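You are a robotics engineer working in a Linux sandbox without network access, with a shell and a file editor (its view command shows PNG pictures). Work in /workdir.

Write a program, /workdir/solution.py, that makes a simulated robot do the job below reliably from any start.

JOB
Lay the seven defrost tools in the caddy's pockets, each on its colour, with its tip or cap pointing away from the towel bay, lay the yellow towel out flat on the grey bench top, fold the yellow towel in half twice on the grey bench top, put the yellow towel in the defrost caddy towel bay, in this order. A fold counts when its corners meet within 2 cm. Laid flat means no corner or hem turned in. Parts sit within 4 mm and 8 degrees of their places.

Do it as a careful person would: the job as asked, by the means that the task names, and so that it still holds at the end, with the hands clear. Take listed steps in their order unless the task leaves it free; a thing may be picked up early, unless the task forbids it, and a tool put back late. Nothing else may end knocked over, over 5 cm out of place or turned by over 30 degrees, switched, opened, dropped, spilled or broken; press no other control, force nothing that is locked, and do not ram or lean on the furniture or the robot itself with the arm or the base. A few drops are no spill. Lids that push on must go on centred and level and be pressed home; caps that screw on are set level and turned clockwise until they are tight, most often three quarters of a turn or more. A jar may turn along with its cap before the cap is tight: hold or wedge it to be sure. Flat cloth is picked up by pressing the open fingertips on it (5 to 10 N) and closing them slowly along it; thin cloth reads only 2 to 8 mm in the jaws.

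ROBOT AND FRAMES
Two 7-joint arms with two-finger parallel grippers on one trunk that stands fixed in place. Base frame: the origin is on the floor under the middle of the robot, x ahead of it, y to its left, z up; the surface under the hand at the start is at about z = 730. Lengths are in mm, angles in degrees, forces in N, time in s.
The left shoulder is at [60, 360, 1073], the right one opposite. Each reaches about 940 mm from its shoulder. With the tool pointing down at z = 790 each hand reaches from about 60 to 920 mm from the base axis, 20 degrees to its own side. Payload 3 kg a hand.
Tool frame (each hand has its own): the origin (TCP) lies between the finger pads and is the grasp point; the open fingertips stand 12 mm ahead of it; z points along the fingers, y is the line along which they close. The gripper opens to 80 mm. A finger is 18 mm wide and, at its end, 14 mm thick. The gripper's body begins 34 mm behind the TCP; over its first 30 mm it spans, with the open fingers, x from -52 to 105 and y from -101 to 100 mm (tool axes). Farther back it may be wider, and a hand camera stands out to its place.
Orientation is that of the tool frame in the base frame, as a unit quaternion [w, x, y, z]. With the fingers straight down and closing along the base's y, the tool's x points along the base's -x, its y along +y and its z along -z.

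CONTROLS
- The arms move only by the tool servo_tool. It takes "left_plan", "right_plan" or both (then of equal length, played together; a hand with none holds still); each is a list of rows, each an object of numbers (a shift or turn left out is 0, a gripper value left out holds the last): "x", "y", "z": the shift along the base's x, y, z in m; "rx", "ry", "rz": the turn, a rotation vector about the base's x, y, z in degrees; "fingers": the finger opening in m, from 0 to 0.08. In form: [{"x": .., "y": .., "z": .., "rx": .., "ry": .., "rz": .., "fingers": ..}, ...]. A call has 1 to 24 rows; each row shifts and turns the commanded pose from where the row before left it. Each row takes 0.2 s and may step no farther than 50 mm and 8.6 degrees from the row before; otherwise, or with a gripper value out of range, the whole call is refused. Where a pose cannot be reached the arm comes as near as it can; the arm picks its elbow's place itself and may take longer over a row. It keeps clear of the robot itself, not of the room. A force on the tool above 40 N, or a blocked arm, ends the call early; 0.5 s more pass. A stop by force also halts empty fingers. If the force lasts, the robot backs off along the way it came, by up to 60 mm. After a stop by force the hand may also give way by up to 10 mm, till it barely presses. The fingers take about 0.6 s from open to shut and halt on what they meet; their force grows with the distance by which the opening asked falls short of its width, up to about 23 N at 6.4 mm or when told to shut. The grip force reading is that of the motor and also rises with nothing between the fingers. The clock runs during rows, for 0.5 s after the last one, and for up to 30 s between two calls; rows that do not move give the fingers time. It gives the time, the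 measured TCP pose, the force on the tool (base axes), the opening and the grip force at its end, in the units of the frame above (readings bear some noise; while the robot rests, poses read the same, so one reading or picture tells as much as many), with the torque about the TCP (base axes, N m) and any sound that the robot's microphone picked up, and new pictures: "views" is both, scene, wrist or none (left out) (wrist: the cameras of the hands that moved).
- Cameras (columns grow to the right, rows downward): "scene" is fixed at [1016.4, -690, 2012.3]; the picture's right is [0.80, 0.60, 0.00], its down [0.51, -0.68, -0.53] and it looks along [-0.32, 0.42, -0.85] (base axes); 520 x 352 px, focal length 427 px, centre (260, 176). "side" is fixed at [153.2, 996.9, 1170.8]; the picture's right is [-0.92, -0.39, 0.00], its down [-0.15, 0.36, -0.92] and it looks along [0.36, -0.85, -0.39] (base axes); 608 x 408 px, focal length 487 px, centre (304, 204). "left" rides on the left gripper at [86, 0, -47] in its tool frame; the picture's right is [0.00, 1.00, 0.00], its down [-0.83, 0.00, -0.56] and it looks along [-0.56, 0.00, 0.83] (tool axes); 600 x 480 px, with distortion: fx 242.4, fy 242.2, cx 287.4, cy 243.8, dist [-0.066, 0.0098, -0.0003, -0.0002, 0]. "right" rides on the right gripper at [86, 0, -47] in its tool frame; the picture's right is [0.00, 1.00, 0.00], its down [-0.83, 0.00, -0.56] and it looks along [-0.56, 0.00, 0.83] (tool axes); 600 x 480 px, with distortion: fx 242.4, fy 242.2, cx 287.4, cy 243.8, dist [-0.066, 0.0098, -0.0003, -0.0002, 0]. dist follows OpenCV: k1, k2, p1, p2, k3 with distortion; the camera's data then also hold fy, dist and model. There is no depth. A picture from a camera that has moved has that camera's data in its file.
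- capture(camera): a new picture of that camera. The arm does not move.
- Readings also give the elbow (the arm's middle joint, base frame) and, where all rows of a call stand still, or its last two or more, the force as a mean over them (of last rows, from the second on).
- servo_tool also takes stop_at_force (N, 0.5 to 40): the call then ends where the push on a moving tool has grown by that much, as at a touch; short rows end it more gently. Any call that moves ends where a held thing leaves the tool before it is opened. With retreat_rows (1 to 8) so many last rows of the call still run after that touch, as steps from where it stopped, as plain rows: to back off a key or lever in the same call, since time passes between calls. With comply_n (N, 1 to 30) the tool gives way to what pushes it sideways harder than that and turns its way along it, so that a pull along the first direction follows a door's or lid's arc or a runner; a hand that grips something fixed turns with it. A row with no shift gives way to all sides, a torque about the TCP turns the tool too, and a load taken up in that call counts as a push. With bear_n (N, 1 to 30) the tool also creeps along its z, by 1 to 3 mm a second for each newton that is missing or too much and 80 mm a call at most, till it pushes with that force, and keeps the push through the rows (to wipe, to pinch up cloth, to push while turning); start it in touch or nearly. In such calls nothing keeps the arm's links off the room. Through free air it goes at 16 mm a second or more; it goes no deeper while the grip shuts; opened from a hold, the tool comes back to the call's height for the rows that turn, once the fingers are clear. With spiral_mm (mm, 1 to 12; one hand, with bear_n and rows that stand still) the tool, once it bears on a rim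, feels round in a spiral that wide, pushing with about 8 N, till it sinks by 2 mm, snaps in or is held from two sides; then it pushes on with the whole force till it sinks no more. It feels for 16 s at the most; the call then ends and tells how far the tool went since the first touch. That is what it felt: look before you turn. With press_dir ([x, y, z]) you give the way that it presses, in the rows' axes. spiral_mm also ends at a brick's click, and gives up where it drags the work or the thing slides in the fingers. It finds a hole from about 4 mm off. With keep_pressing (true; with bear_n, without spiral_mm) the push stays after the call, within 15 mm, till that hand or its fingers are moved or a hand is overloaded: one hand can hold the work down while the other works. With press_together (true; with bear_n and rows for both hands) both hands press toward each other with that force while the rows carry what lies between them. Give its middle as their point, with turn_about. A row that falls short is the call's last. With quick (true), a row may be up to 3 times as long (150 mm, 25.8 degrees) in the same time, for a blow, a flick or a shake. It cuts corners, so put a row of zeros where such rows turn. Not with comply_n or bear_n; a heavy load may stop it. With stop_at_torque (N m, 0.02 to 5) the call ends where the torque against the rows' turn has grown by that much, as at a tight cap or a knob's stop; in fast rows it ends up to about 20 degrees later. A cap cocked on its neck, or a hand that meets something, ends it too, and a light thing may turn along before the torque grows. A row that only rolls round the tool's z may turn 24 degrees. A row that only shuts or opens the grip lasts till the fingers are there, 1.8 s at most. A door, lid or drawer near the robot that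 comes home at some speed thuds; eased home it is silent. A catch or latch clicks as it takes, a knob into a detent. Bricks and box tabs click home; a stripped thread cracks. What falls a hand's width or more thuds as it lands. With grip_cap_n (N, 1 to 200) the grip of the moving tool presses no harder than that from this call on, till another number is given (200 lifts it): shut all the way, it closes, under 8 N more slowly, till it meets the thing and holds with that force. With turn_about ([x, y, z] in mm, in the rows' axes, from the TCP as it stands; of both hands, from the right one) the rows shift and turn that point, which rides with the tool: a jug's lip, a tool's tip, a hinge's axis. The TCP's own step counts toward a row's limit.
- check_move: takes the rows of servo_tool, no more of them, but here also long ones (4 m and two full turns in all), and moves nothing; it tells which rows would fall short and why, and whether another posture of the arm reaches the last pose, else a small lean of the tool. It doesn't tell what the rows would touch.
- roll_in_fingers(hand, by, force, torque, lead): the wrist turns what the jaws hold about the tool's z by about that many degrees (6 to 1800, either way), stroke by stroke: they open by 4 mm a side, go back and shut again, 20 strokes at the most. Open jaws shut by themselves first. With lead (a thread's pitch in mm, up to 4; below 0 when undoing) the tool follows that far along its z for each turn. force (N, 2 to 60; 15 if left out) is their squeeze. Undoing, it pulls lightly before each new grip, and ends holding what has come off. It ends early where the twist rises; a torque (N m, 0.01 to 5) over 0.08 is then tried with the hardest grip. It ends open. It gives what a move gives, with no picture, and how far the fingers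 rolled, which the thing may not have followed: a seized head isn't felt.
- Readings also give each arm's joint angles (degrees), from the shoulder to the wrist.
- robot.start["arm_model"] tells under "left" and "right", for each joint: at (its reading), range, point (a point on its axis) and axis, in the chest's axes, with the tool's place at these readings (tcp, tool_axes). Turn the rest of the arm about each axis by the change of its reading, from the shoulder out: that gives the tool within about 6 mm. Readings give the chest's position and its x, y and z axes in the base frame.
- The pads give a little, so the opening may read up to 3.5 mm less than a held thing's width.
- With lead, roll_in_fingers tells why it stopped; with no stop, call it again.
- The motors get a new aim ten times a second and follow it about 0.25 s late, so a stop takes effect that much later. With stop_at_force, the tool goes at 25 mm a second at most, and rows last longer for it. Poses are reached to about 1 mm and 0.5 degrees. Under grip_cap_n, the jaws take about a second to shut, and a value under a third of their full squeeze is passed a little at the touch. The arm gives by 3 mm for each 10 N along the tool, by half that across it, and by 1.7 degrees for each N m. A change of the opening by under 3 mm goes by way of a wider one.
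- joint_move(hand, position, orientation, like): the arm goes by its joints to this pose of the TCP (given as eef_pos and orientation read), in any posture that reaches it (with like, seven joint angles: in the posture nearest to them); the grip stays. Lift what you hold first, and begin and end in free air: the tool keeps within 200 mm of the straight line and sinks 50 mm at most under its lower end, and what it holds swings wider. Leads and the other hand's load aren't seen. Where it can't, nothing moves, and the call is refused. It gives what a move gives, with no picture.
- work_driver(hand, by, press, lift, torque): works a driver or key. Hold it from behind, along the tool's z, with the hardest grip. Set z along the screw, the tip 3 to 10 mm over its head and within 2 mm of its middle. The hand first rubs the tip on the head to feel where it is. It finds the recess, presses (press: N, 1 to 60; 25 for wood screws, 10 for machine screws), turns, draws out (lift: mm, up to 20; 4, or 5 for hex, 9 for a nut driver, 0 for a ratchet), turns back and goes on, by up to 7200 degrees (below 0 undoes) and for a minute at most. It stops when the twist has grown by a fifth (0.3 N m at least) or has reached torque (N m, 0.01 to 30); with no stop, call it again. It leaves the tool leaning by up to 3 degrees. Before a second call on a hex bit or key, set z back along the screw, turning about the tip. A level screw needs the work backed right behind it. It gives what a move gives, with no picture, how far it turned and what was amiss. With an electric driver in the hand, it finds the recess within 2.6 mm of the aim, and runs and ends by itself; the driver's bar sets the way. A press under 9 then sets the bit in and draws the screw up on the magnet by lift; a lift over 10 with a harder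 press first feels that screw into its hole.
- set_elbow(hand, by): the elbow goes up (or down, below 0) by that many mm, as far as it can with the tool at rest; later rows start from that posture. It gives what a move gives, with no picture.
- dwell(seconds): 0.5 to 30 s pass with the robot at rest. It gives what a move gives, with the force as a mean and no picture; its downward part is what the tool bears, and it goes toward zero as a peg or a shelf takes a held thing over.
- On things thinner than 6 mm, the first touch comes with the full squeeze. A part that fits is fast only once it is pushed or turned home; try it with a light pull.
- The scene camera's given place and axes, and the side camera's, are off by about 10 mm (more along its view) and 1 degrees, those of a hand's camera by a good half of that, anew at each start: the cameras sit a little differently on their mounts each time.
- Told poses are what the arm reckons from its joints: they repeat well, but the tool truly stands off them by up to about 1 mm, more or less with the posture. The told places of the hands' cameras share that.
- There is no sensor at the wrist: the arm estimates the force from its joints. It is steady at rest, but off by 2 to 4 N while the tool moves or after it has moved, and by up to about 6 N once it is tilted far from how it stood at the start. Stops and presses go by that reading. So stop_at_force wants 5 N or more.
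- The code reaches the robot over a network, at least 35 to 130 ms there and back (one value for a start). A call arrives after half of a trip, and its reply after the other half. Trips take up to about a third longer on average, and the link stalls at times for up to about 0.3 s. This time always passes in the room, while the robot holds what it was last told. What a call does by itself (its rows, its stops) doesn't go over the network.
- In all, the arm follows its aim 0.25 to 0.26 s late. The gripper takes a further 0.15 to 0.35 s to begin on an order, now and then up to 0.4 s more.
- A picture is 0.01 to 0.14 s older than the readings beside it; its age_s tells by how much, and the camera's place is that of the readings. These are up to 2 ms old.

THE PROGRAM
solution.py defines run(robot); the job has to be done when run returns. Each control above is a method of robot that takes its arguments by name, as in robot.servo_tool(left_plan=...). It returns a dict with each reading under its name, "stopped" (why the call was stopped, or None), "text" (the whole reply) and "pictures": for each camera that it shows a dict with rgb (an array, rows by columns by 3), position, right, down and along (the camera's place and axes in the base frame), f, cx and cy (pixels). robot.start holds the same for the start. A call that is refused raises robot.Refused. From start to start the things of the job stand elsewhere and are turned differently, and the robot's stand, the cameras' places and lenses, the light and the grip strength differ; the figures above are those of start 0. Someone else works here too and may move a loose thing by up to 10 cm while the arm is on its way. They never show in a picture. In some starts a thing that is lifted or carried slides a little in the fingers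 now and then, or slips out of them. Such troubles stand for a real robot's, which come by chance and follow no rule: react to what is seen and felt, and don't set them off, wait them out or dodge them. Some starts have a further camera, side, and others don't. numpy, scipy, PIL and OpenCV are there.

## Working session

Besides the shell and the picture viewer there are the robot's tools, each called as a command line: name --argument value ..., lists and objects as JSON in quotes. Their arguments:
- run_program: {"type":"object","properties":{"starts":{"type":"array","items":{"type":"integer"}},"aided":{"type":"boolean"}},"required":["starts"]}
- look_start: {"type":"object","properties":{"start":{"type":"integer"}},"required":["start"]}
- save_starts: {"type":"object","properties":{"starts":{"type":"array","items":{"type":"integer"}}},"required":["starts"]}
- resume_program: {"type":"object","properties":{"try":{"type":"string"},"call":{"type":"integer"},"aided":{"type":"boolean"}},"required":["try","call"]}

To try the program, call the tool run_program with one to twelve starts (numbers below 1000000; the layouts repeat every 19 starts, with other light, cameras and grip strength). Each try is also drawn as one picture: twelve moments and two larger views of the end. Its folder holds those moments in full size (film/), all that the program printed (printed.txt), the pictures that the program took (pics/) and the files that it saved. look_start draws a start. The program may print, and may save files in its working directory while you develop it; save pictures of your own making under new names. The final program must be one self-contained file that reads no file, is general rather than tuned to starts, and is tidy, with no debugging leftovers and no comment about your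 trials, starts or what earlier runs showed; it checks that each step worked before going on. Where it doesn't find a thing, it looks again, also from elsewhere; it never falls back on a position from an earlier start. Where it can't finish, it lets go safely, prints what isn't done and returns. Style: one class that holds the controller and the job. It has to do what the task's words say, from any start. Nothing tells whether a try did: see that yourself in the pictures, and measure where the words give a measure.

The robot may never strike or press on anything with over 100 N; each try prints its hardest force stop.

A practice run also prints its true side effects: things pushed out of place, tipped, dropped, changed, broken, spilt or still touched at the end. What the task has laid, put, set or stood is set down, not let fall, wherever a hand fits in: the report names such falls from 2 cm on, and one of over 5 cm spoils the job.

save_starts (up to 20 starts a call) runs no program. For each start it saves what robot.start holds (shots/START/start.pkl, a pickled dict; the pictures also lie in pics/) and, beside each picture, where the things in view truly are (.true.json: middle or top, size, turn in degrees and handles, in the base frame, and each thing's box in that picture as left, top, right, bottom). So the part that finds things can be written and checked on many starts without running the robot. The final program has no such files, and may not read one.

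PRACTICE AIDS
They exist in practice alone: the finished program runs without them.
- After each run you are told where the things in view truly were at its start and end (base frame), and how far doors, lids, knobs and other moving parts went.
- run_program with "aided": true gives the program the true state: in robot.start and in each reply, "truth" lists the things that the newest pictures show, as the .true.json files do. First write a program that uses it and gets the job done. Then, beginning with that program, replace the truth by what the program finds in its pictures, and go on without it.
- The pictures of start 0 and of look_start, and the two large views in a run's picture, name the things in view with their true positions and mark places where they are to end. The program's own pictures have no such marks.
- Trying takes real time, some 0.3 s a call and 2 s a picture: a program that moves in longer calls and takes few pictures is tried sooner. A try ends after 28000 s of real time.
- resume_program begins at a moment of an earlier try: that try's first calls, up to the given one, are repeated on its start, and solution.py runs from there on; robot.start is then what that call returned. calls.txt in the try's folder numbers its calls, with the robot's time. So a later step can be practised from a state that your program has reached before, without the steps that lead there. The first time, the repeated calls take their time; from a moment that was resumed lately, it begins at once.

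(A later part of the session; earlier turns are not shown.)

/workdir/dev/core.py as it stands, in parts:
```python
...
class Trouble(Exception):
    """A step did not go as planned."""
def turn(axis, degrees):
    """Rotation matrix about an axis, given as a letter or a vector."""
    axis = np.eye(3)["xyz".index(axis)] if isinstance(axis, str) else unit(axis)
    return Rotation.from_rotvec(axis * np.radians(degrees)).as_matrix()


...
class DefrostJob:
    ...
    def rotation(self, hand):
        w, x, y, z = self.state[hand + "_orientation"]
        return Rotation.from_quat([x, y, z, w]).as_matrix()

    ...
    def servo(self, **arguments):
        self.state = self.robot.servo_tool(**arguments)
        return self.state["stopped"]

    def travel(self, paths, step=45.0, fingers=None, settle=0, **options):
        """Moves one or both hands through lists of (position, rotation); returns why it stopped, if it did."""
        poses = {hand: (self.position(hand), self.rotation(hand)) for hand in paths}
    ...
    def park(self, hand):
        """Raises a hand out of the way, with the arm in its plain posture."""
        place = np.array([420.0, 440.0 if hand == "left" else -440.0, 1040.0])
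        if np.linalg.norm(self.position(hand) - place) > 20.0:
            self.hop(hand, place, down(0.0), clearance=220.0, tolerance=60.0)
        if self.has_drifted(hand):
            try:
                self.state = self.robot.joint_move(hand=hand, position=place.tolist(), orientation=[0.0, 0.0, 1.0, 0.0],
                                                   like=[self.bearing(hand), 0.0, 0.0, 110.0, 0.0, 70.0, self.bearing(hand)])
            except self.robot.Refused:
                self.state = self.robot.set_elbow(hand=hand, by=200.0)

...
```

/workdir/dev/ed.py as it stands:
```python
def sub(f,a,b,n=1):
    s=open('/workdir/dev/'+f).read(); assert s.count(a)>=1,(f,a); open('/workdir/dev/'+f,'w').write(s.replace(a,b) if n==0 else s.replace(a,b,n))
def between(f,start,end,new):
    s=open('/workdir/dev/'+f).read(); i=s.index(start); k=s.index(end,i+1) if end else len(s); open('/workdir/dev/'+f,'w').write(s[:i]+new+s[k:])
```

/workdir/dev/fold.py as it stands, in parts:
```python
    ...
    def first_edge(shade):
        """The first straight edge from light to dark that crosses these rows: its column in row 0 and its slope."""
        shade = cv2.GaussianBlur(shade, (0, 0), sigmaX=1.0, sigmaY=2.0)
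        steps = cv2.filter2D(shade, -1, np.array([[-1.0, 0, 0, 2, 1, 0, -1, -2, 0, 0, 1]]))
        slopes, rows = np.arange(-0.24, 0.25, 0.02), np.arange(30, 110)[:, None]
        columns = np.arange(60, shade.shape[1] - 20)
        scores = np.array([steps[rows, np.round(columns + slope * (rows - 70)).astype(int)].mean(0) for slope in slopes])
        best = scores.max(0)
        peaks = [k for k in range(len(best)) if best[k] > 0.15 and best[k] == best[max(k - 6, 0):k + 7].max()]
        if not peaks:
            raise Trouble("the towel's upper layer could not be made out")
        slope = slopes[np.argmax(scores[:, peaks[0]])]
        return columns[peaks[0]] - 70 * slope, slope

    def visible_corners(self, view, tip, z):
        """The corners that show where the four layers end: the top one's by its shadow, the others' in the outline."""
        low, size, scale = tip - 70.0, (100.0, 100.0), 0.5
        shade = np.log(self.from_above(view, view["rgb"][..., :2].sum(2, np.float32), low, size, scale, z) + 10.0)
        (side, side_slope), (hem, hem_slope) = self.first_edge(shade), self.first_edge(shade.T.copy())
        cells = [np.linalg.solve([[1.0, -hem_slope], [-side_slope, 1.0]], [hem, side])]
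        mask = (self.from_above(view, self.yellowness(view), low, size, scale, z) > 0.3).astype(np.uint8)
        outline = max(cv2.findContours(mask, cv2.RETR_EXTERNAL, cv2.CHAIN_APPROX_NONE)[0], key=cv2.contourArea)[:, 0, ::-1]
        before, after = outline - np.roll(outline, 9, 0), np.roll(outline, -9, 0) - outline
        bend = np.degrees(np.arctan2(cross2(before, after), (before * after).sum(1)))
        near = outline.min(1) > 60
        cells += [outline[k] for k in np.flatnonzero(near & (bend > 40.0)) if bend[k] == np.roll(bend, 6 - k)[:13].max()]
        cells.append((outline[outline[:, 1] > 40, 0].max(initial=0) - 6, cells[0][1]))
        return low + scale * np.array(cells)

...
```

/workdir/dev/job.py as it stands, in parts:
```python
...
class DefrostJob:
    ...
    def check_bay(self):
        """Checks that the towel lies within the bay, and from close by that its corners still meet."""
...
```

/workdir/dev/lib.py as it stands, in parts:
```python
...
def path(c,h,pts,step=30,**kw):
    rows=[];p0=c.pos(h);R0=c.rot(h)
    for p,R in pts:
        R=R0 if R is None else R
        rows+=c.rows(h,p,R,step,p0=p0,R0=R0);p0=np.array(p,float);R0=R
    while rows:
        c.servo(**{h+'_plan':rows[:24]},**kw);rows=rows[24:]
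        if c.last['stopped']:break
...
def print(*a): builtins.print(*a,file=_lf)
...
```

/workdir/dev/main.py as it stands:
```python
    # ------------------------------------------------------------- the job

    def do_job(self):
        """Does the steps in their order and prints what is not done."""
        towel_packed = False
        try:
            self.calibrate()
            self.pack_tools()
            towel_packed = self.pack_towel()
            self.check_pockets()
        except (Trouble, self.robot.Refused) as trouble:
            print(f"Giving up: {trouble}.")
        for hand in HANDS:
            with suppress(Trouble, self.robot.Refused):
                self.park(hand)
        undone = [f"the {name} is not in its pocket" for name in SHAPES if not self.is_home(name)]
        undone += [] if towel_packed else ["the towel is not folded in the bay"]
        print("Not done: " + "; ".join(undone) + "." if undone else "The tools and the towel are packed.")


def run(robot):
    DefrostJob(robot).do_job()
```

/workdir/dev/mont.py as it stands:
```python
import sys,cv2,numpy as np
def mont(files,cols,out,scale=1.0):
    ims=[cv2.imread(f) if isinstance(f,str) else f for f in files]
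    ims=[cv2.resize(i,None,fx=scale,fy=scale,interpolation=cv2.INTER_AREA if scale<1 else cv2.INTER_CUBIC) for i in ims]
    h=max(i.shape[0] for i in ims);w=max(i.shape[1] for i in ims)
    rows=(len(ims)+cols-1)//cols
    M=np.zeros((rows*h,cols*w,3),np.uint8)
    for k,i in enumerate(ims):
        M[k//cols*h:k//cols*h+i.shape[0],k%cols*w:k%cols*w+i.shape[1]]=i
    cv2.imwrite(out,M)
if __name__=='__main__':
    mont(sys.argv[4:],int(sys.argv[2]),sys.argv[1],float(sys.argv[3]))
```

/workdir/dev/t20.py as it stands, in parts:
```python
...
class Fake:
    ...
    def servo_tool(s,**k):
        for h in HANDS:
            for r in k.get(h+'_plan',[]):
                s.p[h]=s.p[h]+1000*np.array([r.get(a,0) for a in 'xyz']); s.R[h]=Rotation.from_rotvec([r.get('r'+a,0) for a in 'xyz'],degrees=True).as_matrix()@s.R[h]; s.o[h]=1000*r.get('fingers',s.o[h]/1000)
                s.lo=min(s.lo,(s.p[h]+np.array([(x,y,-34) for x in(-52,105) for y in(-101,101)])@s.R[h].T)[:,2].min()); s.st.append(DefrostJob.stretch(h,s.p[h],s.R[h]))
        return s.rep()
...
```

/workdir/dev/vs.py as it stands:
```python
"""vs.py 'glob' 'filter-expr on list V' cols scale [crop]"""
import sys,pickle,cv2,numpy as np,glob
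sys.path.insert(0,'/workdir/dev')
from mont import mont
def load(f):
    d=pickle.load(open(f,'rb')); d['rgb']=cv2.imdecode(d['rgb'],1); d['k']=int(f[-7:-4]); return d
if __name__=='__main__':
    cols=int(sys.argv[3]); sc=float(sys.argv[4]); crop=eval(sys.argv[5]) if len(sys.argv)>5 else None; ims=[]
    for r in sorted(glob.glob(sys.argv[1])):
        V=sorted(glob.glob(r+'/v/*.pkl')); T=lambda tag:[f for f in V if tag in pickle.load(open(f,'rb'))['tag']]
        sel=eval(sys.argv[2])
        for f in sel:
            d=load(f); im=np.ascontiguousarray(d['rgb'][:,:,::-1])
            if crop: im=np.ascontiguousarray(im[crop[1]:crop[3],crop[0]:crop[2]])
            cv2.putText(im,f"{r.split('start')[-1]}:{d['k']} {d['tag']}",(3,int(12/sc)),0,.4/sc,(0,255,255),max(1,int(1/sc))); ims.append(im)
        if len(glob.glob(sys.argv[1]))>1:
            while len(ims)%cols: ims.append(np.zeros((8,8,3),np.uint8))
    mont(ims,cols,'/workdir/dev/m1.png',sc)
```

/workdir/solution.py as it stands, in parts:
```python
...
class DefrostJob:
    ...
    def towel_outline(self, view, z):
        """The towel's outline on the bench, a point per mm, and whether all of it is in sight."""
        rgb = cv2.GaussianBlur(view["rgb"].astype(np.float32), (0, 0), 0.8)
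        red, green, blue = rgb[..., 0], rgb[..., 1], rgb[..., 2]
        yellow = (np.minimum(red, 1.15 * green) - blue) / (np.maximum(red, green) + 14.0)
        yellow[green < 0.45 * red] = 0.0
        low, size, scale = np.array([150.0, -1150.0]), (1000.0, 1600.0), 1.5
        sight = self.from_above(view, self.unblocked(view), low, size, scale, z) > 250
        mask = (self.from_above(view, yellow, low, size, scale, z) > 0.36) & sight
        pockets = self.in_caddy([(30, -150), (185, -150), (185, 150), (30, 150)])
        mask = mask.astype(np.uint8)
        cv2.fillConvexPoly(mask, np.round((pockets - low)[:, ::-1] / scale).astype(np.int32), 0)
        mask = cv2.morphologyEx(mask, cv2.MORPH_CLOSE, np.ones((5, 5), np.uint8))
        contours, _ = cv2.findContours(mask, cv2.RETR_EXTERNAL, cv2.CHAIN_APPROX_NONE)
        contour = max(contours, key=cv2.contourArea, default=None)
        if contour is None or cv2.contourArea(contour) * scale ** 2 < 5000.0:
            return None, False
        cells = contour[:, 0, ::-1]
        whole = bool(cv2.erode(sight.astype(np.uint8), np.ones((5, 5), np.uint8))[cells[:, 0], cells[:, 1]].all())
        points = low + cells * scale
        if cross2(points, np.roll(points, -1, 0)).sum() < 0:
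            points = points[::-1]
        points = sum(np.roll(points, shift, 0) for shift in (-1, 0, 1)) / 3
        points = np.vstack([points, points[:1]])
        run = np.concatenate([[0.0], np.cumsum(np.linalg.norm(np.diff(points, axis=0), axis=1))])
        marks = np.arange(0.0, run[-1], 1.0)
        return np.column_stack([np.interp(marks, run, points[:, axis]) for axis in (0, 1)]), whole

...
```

```bash
cd /workdir; cat dev/tools.py
```

```text
    # ----------------------------------------------- keeping track of the tools

    def survey(self, names, dismissed=()):
        """Looks over the bench, first beside the caddy, till these tools are found elsewhere than at dismissed places."""
        for name in names:
            self.tools.pop(name, None)
        for side in (290.0, 0.0, 470.0, -290.0):
            views = [self.look("left", self.in_caddy((x, side + y)), 270.0, self.caddy[2], ahead=14.0)
                     for x, y in ((-120.0, -80.0), (50.0, -80.0), (50.0, 70.0), (-120.0, 70.0))]
            for name in SOUGHT:
                if name in names and name not in self.tools:
                    pose = self.find_tool(views, name, self.in_caddy((0.0, side)) - (290.0, 260.0), (600.0, 520.0), dismissed)
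                    if pose is not None:
                        self.tools[name] = pose
            if all(name in self.tools for name in names):
                return

    def look_closely(self, target, height):
        """A picture of the left camera from above a place, with the hand facing away from its shoulder."""
        line = target[:2] - SHOULDER["left"][:2]
        target = SHOULDER["left"][:2] + unit(line) * np.clip(np.linalg.norm(line), 235.0, 820.0)
        return self.look("left", target, height, heading(line), ahead=14.0)

    def inspect(self, name):
        """Finds a tool's exact pose from close views, with two more of its flanks if it is not upright; returns the views."""
        dismissed = []
        for height in (175.0, 195.0, 215.0):
            if name in self.tools:
                place = self.tools[name][0][:2]
                aside = toward(heading(place - SHOULDER["left"][:2]) + 90.0) * 70.0
                aside *= 1.0 if aside @ (self.position("left")[:2] - place) > 0 else -1.0
                views = [self.look_closely(place + way * aside, height) for way in (1.0, -1.0)]
                pose = self.find_tool(views, name, place - 150.0, (300.0, 300.0))
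                if pose is not None and pose[1][2, 2] < 0.7:
                    aside = toward(heading(pose[1][:, 0]) + 90.0) * 95.0
                    views += [self.look_closely(pose[0][:2] + way * aside, height) for way in (1.0, -1.0)]
                    pose = self.find_tool(views, name, place - 150.0, (300.0, 300.0))
                if pose is not None:
                    self.tools[name] = pose
                    if self.is_home(name):
                        self.tools[name] = self.fit_in_pocket(views, name)[0]
                    self.follow_neighbours(views, name)
                    if np.linalg.norm(pose[0][:2] - place) < 45.0:
                        return views
                    continue
                dismissed.append(place)
            self.survey([name], dismissed)
        raise Trouble(f"the {name} was not found")

    def follow_neighbours(self, views, name):
        """Brings the poses of the loose tools near this one up to date."""
        for other, pose in list(self.tools.items()):
            if other != name and np.linalg.norm(pose[0] - self.tools[name][0]) < 110.0 and not self.is_home(other):
                pose, share = self.fit_tool(views, other, pose)
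                if share < 0.45:
                    pose = self.find_tool(views, other, self.tools[name][0][:2] - 150.0, (300.0, 300.0))
                self.tools[other] = pose or self.tools[other]

    def home(self, name):
        """The pose of a tool that lies in its pocket."""
        return self.in_caddy((*POCKETS[name][:2], POCKET_FLOOR - BENCH)), turn("z", self.caddy[2])

    def is_home(self, name):
        if name not in self.tools:
            return False
        pose, home = self.tools[name], self.home(name)
        x, y, z = (pose[0] - home[0]) @ home[1]
        return (np.hypot(x, y) < 4.2 and abs(z) < 3.4 and angle_between(pose[1][:, 0], home[1][:, 0]) < 5.0
                and angle_between(pose[1][:, 2], UP) < 7.0)

    def fit_in_pocket(self, views, name):
        """Fits a tool that was put in its pocket, also as if an end or a side rested on the rim; gives pose and share."""
        place, rotation = self.home(name)
        length, width = np.degrees(RIM - POCKET_FLOOR) / np.ptp(CORNERS[name], axis=0)[:2]
        starts = [(place + rotation @ (4.0 * x, 4.0 * y, 3.6 * abs(x + y)), rotation @ turn("y", -x * length) @ turn("x", y * width))
                  for x, y in ((0, 0), (-1, 0), (1, 0), (0, -1), (0, 1))]
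        fits = [self.fit_tool(views, name, start, (4.0, 3.0, 2.0), (3.0, 3.0, 2.0, 3.0, 2.0, 3.0)) for start in starts]
        return max(fits, key=lambda fit: fit[1] + 0.12 * (fit is fits[0]))

    def check_pockets(self):
        """Looks along the row of pockets at how the tools lie that were put there; one that does not show counts as lost."""
        sides = (140.0, 47.0, -47.0, -140.0)
        views = [self.look("left", self.in_caddy((95.0, side)), 180.0, self.caddy[2], ahead=14.0) for side in sides]
        for name in filter(self.is_home, SHAPES):
            near = [view for view, side in zip(views, sides) if abs(side - POCKETS[name][1]) < 130.0]
            pose, share = self.fit_in_pocket(near, name)
            self.tools[name] = pose if share > 0.33 else (pose[0] + 8.0 * UP, pose[1])

    # ------------------------------------------------------ gripping a tool

    def obstacles(self, name):
        """Points on the edges of the other tools and of the caddy."""
        shares = np.linspace(0.0, 1.0, 30)[:, None, None]
        rim = self.in_caddy([(x, y, RIM - BENCH) for x, y in ((-175, -135), (175, -135), (175, 135), (-175, 135))])
        fine = np.linspace(0.0, 1.0, 100)[:, None, None]
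        points = [(rim * fine + np.roll(rim, 1, 0) * (1 - fine)).reshape(-1, 3)]
        for other, (place, rotation) in self.tools.items():
            if other != name:
                for _, corners in SHAPES[other]:
                    first, second = np.triu_indices(len(corners), 1)
                    points.append((corners[first] * shares + corners[second] * (1 - shares)).reshape(-1, 3) @ rotation.T + place)
        points = np.vstack(points)
        return points[np.linalg.norm(points - self.tools[name][0], axis=1) < 190.0]

    @staticmethod
    def finger_room(points, place, rotation, opening):
        """The least distance between these points and the fingers or the hand's body at this pose and opening."""
        x, y, z = ((points - place) @ rotation).T
        outer = opening / 2 + 14.0 + 0.58 * np.clip(-1.0 - z, 0.0, 25.0)
        finger = np.max([np.abs(x) - 9.0, np.abs(y) - outer, opening / 2 - 4.0 - np.abs(y), 2.0 * (z - TIP)], axis=0)
        body = np.max([x - 105.0, -52.0 - x, np.abs(y) - 101.0, z + 34.0], axis=0)
        return float(np.minimum(finger, body).min(initial=50.0))

    @staticmethod
    def side_up(rotation):
        """A turn about the tool's length by a multiple of 90 degrees that leaves its z pointing most nearly up."""
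        return max((turn("x", roll) for roll in (0, 90, 180, 270)), key=lambda roll: (rotation @ roll)[2, 2])

    def grip_point(self, name, rotation, along):
        """Where on a tool the fingertips meet, and its width there; with no place along it, it is gripped by its ends."""
        roll = self.side_up(rotation)
        if along is None:
            across = (np.array([0.0, 0.0, 7.0]) @ roll)[1]
            return (roll @ (0.0, across, (CORNERS[name] @ roll)[:, 2].min() + 5.0),
                    np.ptp((CORNERS[name] @ rotation.T)[:, :2] @ unit(rotation[:2, 0])))
        part = next(corners for _, corners in SHAPES[name] if corners[:, 0].min() <= along <= corners[:, 0].max()) @ roll
        low, high = part.min(0), part.max(0)
        return roll @ (along, (low[1] + high[1]) / 2, low[2] + 5.0), high[1] - low[1]

    def grip_choices(self, name, rotation):
        """The grips that bring a tool on, best first: the step that follows, the hand's yaw to the tool, its pitch, the places."""
        half, by_ends = CORNERS[name][:, 0].max(), [(None, 0.0)]
        aside = [(self.put_aside, yaw, 0.0, GRIPS[name]) for yaw in (0.0, 180.0)]
        if name not in HANDOVER:
            aside += [(self.put_aside, yaw, 0.0, by_ends) for yaw in (90.0, -90.0)]
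        if rotation[2, 2] > 0.7:
            return [(self.put_in_pocket, 0.0, 0.0, GRIPS[name])] + aside[1:]
        if name in HANDOVER:
            return [(self.hand_over, 0.0, -10.0, [(11.0 - half, 0.0)])] + aside
        return [(self.tip_over, -90.0 if self.side_up(rotation)[2, 1] > 0.5 else 90.0, -12.0, by_ends)] + aside

    def plan_grip(self, name, choice):
        """The roomiest grip of this kind on a tool."""
        _, yaw, pitch, places = choice
        place, rotation = self.tools[name]
        slope = np.clip(np.degrees(np.arcsin(rotation[2, 0])), -14.0, 14.0) * (places[0][0] is not None)
        frame = turn("z", heading(rotation[:, 0])) @ turn("y", -slope)
        points, grips = self.obstacles(name), []
        for along, cost in places:
            point, width = self.grip_point(name, rotation, along)
            tips, hand = place + rotation @ point, frame @ down(yaw, pitch)
            floor = RIM if self.over_pockets(tips) else BENCH + 1.0
            for height in (TIP, TIP + 35.0):
                hand = self.within_reach("left", tips + height * UP, hand, most=20.0)
            for spare in (min(22.0, 80.0 - width), 16.0, 11.0, 7.0, 4.0):
                drop = (width / 2 + spare / 2 + 14.0) * abs(hand[2, 1]) + 9.0 * abs(hand[2, 0])
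                tcp = at(tips, max(tips[2], floor + 1.0 + drop)) - TIP * hand[:, 2]
                room = min(self.finger_room(points, tcp, hand, width + spare), spare / 2 - 0.5)
                grips.append({"score": min(room, 5.0) + 0.1 * room - cost, "room": room, "pose": (tcp, hand), "point": point,
                              "opening": width + spare, "width": width, "choice": choice})
        return max(grips, key=lambda grip: grip["score"])

    def ranked_grips(self, name):
        """The grips that the wrist can turn to: first the best that has room for the fingers, or else the roomiest."""
        grips = [self.plan_grip(name, choice) for choice in self.grip_choices(name, self.tools[name][1])]
        grips = [grip for grip in grips if self.wrist_room("left", grip["pose"][0], heading(-grip["pose"][1][:, 0])) > 0]
        return sorted(grips, key=lambda grip: -min(grip["room"], 2.0) - (grip["choice"][0] != self.put_aside))

    def grip_tool(self, name, views):
        """Takes a tool that these views show with the left hand, differently after misses; returns the step that follows."""
        grips = self.ranked_grips(name)
        grip = grips[self.misses // 2 % len(grips)]
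        self.misses += 1
        place, rotation = grip["pose"]
        self.hop("left", place - 48.0 * rotation[:, 2], rotation, clearance=105.0, fingers=80.0, settle=1)
        view = self.photograph("left")
        pose, _ = self.fit_tool(views + [view], name, self.tools[name], (4.0, 3.0, 2.0))
        if self.fit_tool([view], name, pose, (3.0,), spread=(1.0,) * 6)[1] > 0.3:
            self.tools[name] = pose
        elif self.misses % 2:
            raise Trouble("it is not where it was seen")
        grip = self.plan_grip(name, grip["choice"])
        place, rotation = grip["pose"]
        self.move("left", place - 31.0 * rotation[:, 2], rotation, fingers=grip["opening"], settle=3)
        if self.travel({"left": [(place, rotation)]}, step=5.0, stop_at_force=9.0):
            if np.linalg.norm(self.position("left") - place) > 9.0:
                raise Trouble("the fingers met something beside it")
            self.travel({"left": [(self.position("left") + 1.5 * UP, None)]})
        self.shut_on("left", grip["width"], self.tools[name], grip["point"])
        self.misses = 0
        self.travel({"left": [(self.position("left") + 15.0 * UP, None)]}, step=8.0)
        return grip["choice"][0]

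    def shut_on(self, hand, width, pose, point):
        """Shuts the fingers on this point of a tool, which squares and centres it, and notes its pose in the hand."""
        self.set_fingers([hand], 0.0)
        if not -7.0 < self.opening(hand) - width < 5.0:
            raise Trouble("it was not gripped squarely")
        rotation = self.rotation(hand).T @ pose[1]
        across = max((sign * axis for axis in rotation.T for sign in (1, -1)), key=lambda axis: axis[1])
        square = turn(np.cross(across, (0.0, 1.0, 0.0)), angle_between(across, (0.0, 1.0, 0.0)))
        middle = square @ self.rotation(hand).T @ (pose[0] + pose[1] @ point - self.position(hand)) * (1.0, 0.0, 1.0)
        self.held[hand] = middle - square @ rotation @ point, square @ rotation

    def held_pose(self, hand):
        """The pose of the tool that a hand holds, in the base frame."""
        place, rotation = self.held[hand]
        return self.position(hand) + self.rotation(hand) @ place, self.rotation(hand) @ rotation

    def holds_tool(self, hand):
        return hand in self.held and self.opening(hand) > 5.0 and self.state[hand + "_grasp_force"] > 8.0

    def see_in_hand(self, name):
        """Corrects the tool's pose in the left hand by what the camera sees now."""
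        view = self.photograph("left")
        if not self.holds_tool("left"):
            raise Trouble("it slipped from the fingers")
        place, rotation = self.held_pose("left")
        fits = [self.fit_tool([view], name, (place + shift * rotation[:, 0], rotation), (12.0, 8.0, 5.0, 3.0, 2.0),
                              spread=(6.0, 0.6, 1.5, 0.7, 2.5, 0.7)) for shift in (0.0, -8.0, 8.0)]
        pose, share = max(fits, key=lambda fit: fit[1] + 0.03 * (fit is fits[0]))
        if share > 0.3:
            self.held["left"] = (pose[0] - view["tcp"]) @ view["tool"], view["tool"].T @ pose[1]

    # ------------------------------------------------------- placing a tool

    def hand_for(self, hand, pose):
        """The hand's pose that brings the tool in it to this pose."""
        rotation = pose[1] @ self.held[hand][1].T
        return pose[0] - rotation @ self.held[hand][0], rotation

    def lower_and_release(self, hand, place, rotation, slack=5.0):
        """Lowers what the hand holds till it is there or touches, opens by the slack and rises."""
        self.move(hand, place + 12.0 * UP, rotation, step=22.0, settle=1)
        self.travel({hand: [(place, rotation)]}, step=4.0, stop_at_force=7.0)
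        self.set_fingers([hand], min(self.opening(hand) + slack, 80.0))
        del self.held[hand]
        self.travel({hand: [(self.position(hand) - 24.0 * rotation[:, 2], None)]}, step=8.0)

    def put_in_pocket(self, name):
        """Carries a held tool to its pocket and lays it in."""
        home = self.home(name)
        place, rotation = self.hand_for("left", home)
        self.hop("left", place + home[1] @ (0.0, 60.0, 50.0), rotation, clearance=88.0, settle=1)
        self.see_in_hand(name)
        place, rotation = self.hand_for("left", home)
        lowest = (place + TIP * rotation[:, 2])[2] - 9.0 * abs(rotation[2, 0]) - 28.0 * abs(rotation[2, 1])
        place = place + max(0.5, RIM + 1.0 - lowest) * UP
        self.move("left", place + 40.0 * UP, rotation)
        self.lower_and_release("left", place, rotation)
        self.tools[name] = home

    def set_down(self, hand, name, rotation, spot):
        """Sets a held tool down, turned like this, with its middle over a spot (x, y, height) of the caddy's frame."""
        spot = self.in_caddy(spot)
        pose = at(spot - rotation @ self.middle_of(name), spot[2] + 0.5 - (CORNERS[name] @ rotation[2]).min()), rotation
        place, rotation = self.hand_for(hand, pose)
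        self.hop(hand, place + 45.0 * UP, rotation, clearance=95.0)
        self.lower_and_release(hand, place, rotation, 16.0)
        self.tools[name] = pose

    def put_aside(self, name):
        """Sets a held tool down in the empty towel bay, turned so that the best grip can be had on it there."""
        bay, roll = self.in_caddy(BAY_CENTRE), self.side_up(self.held_pose("left")[1])
        next_yaw, this_yaw = self.grip_choices(name, roll.T)[0][1], heading(-(roll.T @ self.held["left"][1].T)[:, 0])
        yaw = max((0.0, -45.0, 45.0, -90.0, 90.0, -135.0, 135.0, 180.0),
                  key=lambda yaw: min(40.0, *(self.wrist_room("left", bay, yaw + hand) for hand in (this_yaw, next_yaw))))
        self.set_down("left", name, turn("z", yaw) @ roll.T, (*BAY_CENTRE, BAY_FLOOR - BENCH))

    def tip_over(self, name):
        """Rights a short tool that is held by its ends: it is set down in the bay on an edge, well past its balance."""
        self.set_down("left", name, down(self.caddy[2], 44.0) @ self.held["left"][1],
                      (BAY_CENTRE[0] - 15.0, BAY_CENTRE[1], BAY_FLOOR - BENCH))

    def hand_over(self, name):
        """Turns a long tool by a quarter: the right hand takes it over from another side and sets it down by the caddy."""
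        in_hand = self.held["left"][1]
        lean = 45.0 if (down(-90.0) @ in_hand)[0, 2] < 0 else -45.0
        pose = self.in_caddy((-40.0, -170.0, 225.0)), turn("y", lean) @ down(-90.0, -10.0) @ in_hand
        self.hop("left", *self.hand_for("left", pose), clearance=200.0, settle=1)
        pose = self.held_pose("left")
        roll = self.side_up(turn("y", lean) @ pose[1])
        point, width = self.grip_point(name, roll.T, HANDOVER[name])
        rotation = pose[1] @ roll @ down(180.0, -10.0)
        place = pose[0] + pose[1] @ point - TIP * rotation[:, 2]
        try:
            self.move("right", place - 60.0 * rotation[:, 2] - (0.0, 70.0, 0.0), rotation, fingers=width + 24.0)
            self.move("right", place - 45.0 * rotation[:, 2], rotation, step=25.0)
            self.move("right", place, rotation, step=8.0, stop_at_force=12.0, tolerance=5.0)
            self.shut_on("right", width, pose, point)
        except Trouble:
            self.back_off("right")
            self.park("right")
            raise
        self.back_off("left")
        self.park("left")
        self.set_down("right", name, turn("z", self.caddy[2] - 90.0) @ roll.T, SPARE_SPOT)
        self.park("right")

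    def back_off(self, hand):
        """Opens a hand a little and draws it back the way that it points."""
        self.set_fingers([hand], min(self.opening(hand) + 20.0, 80.0))
        self.held.pop(hand, None)
        self.travel({hand: [(self.position(hand) - 50.0 * self.rotation(hand)[:, 2], None)]}, step=15.0)

    def free_hands(self, name):
        """After trouble: sets down a tool that is still held, notes where one fell, and lifts the hands clear."""
        for hand in list(self.held):
            self.tools[name] = self.held_pose(hand)
            with suppress(Trouble):
                if self.holds_tool(hand) and hand == "left":
                    self.put_aside(name)
                elif self.holds_tool(hand):
                    self.set_down(hand, name, down(90.0) @ self.held[hand][1], SPARE_SPOT)
        self.held = {}
        for hand in HANDS:
            place = self.position(hand)
            if place[2] < BENCH + 60.0:
                self.set_fingers([hand], min(self.opening(hand) + 8.0, 80.0))
                self.travel({hand: [(at(place, BENCH + 75.0), None)]}, step=10.0)
        self.park("right")

    def hindrance(self, name):
        """Ranks the loose tools: first those that are lost or in the way, then those that can go straight to their pockets."""
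        if name not in self.tools:
            return -2
        x, y, z = self.from_caddy(self.tools[name][0])
        if z > 40.0 or -250.0 < x < 200.0 and -320.0 < y < 132.0:
            return -1
        return 2 * (self.tools[name][1][2, 2] < 0.7) + (self.ranked_grips(name)[0]["room"] < 3.0)

    def pack_tools(self):
        """Lays all tools in their pockets, each by as many steps as it needs, and checks them there."""
        self.survey(SHAPES)
        effort, checked = dict.fromkeys(SHAPES, 0), True
        while True:
            loose = [name for name in SHAPES if not self.is_home(name) and effort[name] < 18]
            if not loose and checked:
                return
            if not loose:
                self.check_pockets()
                checked = True
                continue
            name = min(loose, key=lambda name: self.hindrance(name) + 5 * (effort[name] // 8))
            effort[name] += 1
            try:
                views = self.inspect(name)
                if not self.is_home(name):
                    checked = False
                    self.grip_tool(name, views)(name)
            except Trouble as trouble:
                print(f"With the {name}: {trouble}.")
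                effort[name] += 8 * (name not in self.tools)
                self.free_hands(name)
```

```bash
cd /workdir; python3 - <<'E'
import sys; sys.path.insert(0,'dev')
from ed import *
sub('core.py','''        self.state = self.robot.servo_tool(**arguments)
        return self.state["stopped"]''','''        try:
            self.state = self.robot.servo_tool(**arguments)
        except self.robot.Refused as refusal:
            raise Trouble(str(refusal)) from refusal
        return self.state["stopped"]''')
sub('core.py','''                self.state = self.robot.set_elbow(hand=hand, by=200.0)''','''                with suppress(self.robot.Refused):
                    self.state = self.robot.set_elbow(hand=hand, by=200.0)''')
sub('main.py','except (Trouble, self.robot.Refused) as trouble','except Trouble as trouble')
sub('main.py','with suppress(Trouble, self.robot.Refused)','with suppress(Trouble)')
sub('tools.py','''        starts = [(place + rotation @ (4.0 * x, 4.0 * y, 3.6 * abs(x + y)), rotation @ turn("y", -x * length) @ turn("x", y * width))
''','''        starts = [(place + rotation @ (4.0 * x, 4.0 * y, 3.6 * abs(x + y)),
                   rotation @ turn("y", -x * length) @ turn("x", y * width))
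''')
sub('tools.py','''                    points.append((corners[first] * shares + corners[second] * (1 - shares)).reshape(-1, 3) @ rotation.T + place)
''','''                    edges = corners[first] * shares + corners[second] * (1 - shares)
                    points.append(edges.reshape(-1, 3) @ rotation.T + place)
''')
sub('fold.py','''        """The first straight edge from light to dark that crosses these rows: its column in row 0 and its slope."""''','''        """From the left, the first light-to-dark edge that runs down this image: its column in row 0 and its slope."""''')
sub('fold.py','''        cells.append((outline[outline[:, 1] > 40, 0].max(initial=0) - 6, cells[0][1]))
''','''        farthest = outline[outline[:, 1] > 40, 0].max(initial=0)  # a layer that juts out, even if its corner is in shadow
        cells.append((farthest - 6, cells[0][1]))
''')
sub('fold.py','''        outline = max(cv2.findContours(mask, cv2.RETR_EXTERNAL, cv2.CHAIN_APPROX_NONE)[0], key=cv2.contourArea)[:, 0, ::-1]
''','''        contours, _ = cv2.findContours(mask, cv2.RETR_EXTERNAL, cv2.CHAIN_APPROX_NONE)
        if not contours:
            raise Trouble("the towel's corner is not where it was seen")
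        outline = max(contours, key=cv2.contourArea)[:, 0, ::-1]
''')
E
python3 dev/build.py x; python3 dev/t37.py 052 cornerbay; python3 - <<'E'
import ast,re
s=open('/workdir/solution.py').read(); t=ast.parse(s)
names=[n.name for n in ast.walk(t) if isinstance(n,(ast.FunctionDef,ast.ClassDef))]+[x.id for n in t.body if isinstance(n,ast.Assign) for x in ast.walk(n.targets[0]) if isinstance(x,ast.Name)]
print([n for n in names if len(re.findall(r'\b'+n+r'\b',s))<2])
L=s.split('\n'); print(len(L),max(map(len,L)),sum(len(l)>125 for l in L))
for f in ast.walk(t):
    if isinstance(f,ast.FunctionDef):
        st={x.id for x in ast.walk(f) if isinstance(x,ast.Name) and isinstance(x.ctx,ast.Store)}|{a.arg for a in f.args.args}; ld={x.id for x in ast.walk(f) if isinstance(x,ast.Name) and isinstance(x.ctx,ast.Load)}
        if st-ld-{'_','self'}: print(f.name,st-ld-{'_'})
E
grep -n -B2 '# -----' solution.py | head -50
```

```text
22
[(13, 5.5), (13, 13.0), (13, 11.5), (14, 11.0), (15, 11.1), (15, 18.3), (16, 5.6), (16, 5.8), (17, 16.5), (17, 15.6), (17, 14.6), (17, 10.0), (18, 15.3), (18, 16.9), (21, 17.0), (21, 16.9), (22, 21.8), (23, 27.4), (26, 10.7), (27, 19.2), (34, 17.8), (51, 47.0)]
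['__init__']
1716 131 9
150-        self.misses = 0  # grips in a row that came to nothing
151-
152:    # ------------------------------------------------------------------ arms
--
304-                    self.state = self.robot.set_elbow(hand=hand, by=200.0)
305-
306:    # --------------------------------------------------------------- cameras
--
408-        return (points - at(self.caddy, BENCH)[:size]) @ turn("z", self.caddy[2])[:size, :size]
409-
410:    # ----------------------------------------------------- seeing the caddy
--
519-        raise Trouble("the cameras could not be calibrated on the caddy")
520-
521:    # ----------------------------------------------------- seeing the tools
--
742-        return best
743-
744:    # ----------------------------------------------- keeping track of the tools
--
831-            self.tools[name] = pose if share > 0.33 else (pose[0] + 8.0 * UP, pose[1])
832-
833:    # ------------------------------------------------------ gripping a tool
--
968-            self.held["left"] = (pose[0] - view["tcp"]) @ view["tool"], view["tool"].T @ pose[1]
969-
970:    # ------------------------------------------------------- placing a tool
--
1099-                self.free_hands(name)
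1100-
1101:    # ----------------------------------------------------- seeing the towel
--
1205-                and sides[0] > TOWEL_LONG - 12 and sides[1] > TOWEL_SHORT - 12)
1206-
1207:    # --------------------------------------------------- handling the towel
--
1489-        self.park("left")
1490-
1491:    # ---------------------------------------------------- folding the towel
--
1603-        return towel
1604-
1605:    # --------------------------------------------------- packing the towel
--
1692-        return False
1693-
1694:    # ------------------------------------------------------------- the job
```

```bash
cd /workdir; cat > dev/t38.py <<'E'
import sys,glob,pickle,numpy as np
sys.path.insert(0,'/workdir/dev')
from job import *
from vs import load
class R: start={}
for r in sorted(glob.glob('/workdir/runs/052_*')):
    F=sorted(glob.glob(r+'/v/*.pkl')); tags=[pickle.load(open(f,'rb'))['tag'] for f in F]
    for i in range(len(F)):
        if tags[i]!='cornerbay': continue
        V=[load(F[i-1]),load(F[i])]; j=DefrostJob(R); j.caddy=V[0]['caddy']; j.mount['left']=V[0]['mount']
        c=np.array([x for x in V[0]['truth'] if x['name']=='yellow towel'][0]['own_corners']); j.look=lambda *a,**k:V.pop(0)
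        try: j.check_bay(); m='ok'
        except Trouble as e: m=e
        print(r[-2:],i,'%.0f'%pdist(c[:,:2]).max(),m)
E
python3 dev/t38.py
```

```text
88 24 27 the corners lie 20 mm apart in the bay
88 40 13 ok
88 56 13 ok
89 24 26 ok
89 46 14 ok
90 31 51 the towel does not lie within the bay
90 52 21 the corners lie 17 mm apart in the bay
91 27 17 ok
91 44 15 the corners lie 19 mm apart in the bay
92 26 34 the corners lie 16 mm apart in the bay
92 43 23 the corners lie 27 mm apart in the bay
93 26 22 the corners lie 22 mm apart in the bay
93 42 17 ok
94 24 18 the corners lie 18 mm apart in the bay
94 42 75 the corners do not meet after fold 2
95 27 16 ok
95 49 16 ok
96 26 17 the corners lie 16 mm apart in the bay
96 43 15 ok
97 24 17 ok
97 48 13 ok
99 26 18 the corners lie 17 mm apart in the bay
99 50 21 the corners lie 17 mm apart in the bay
```

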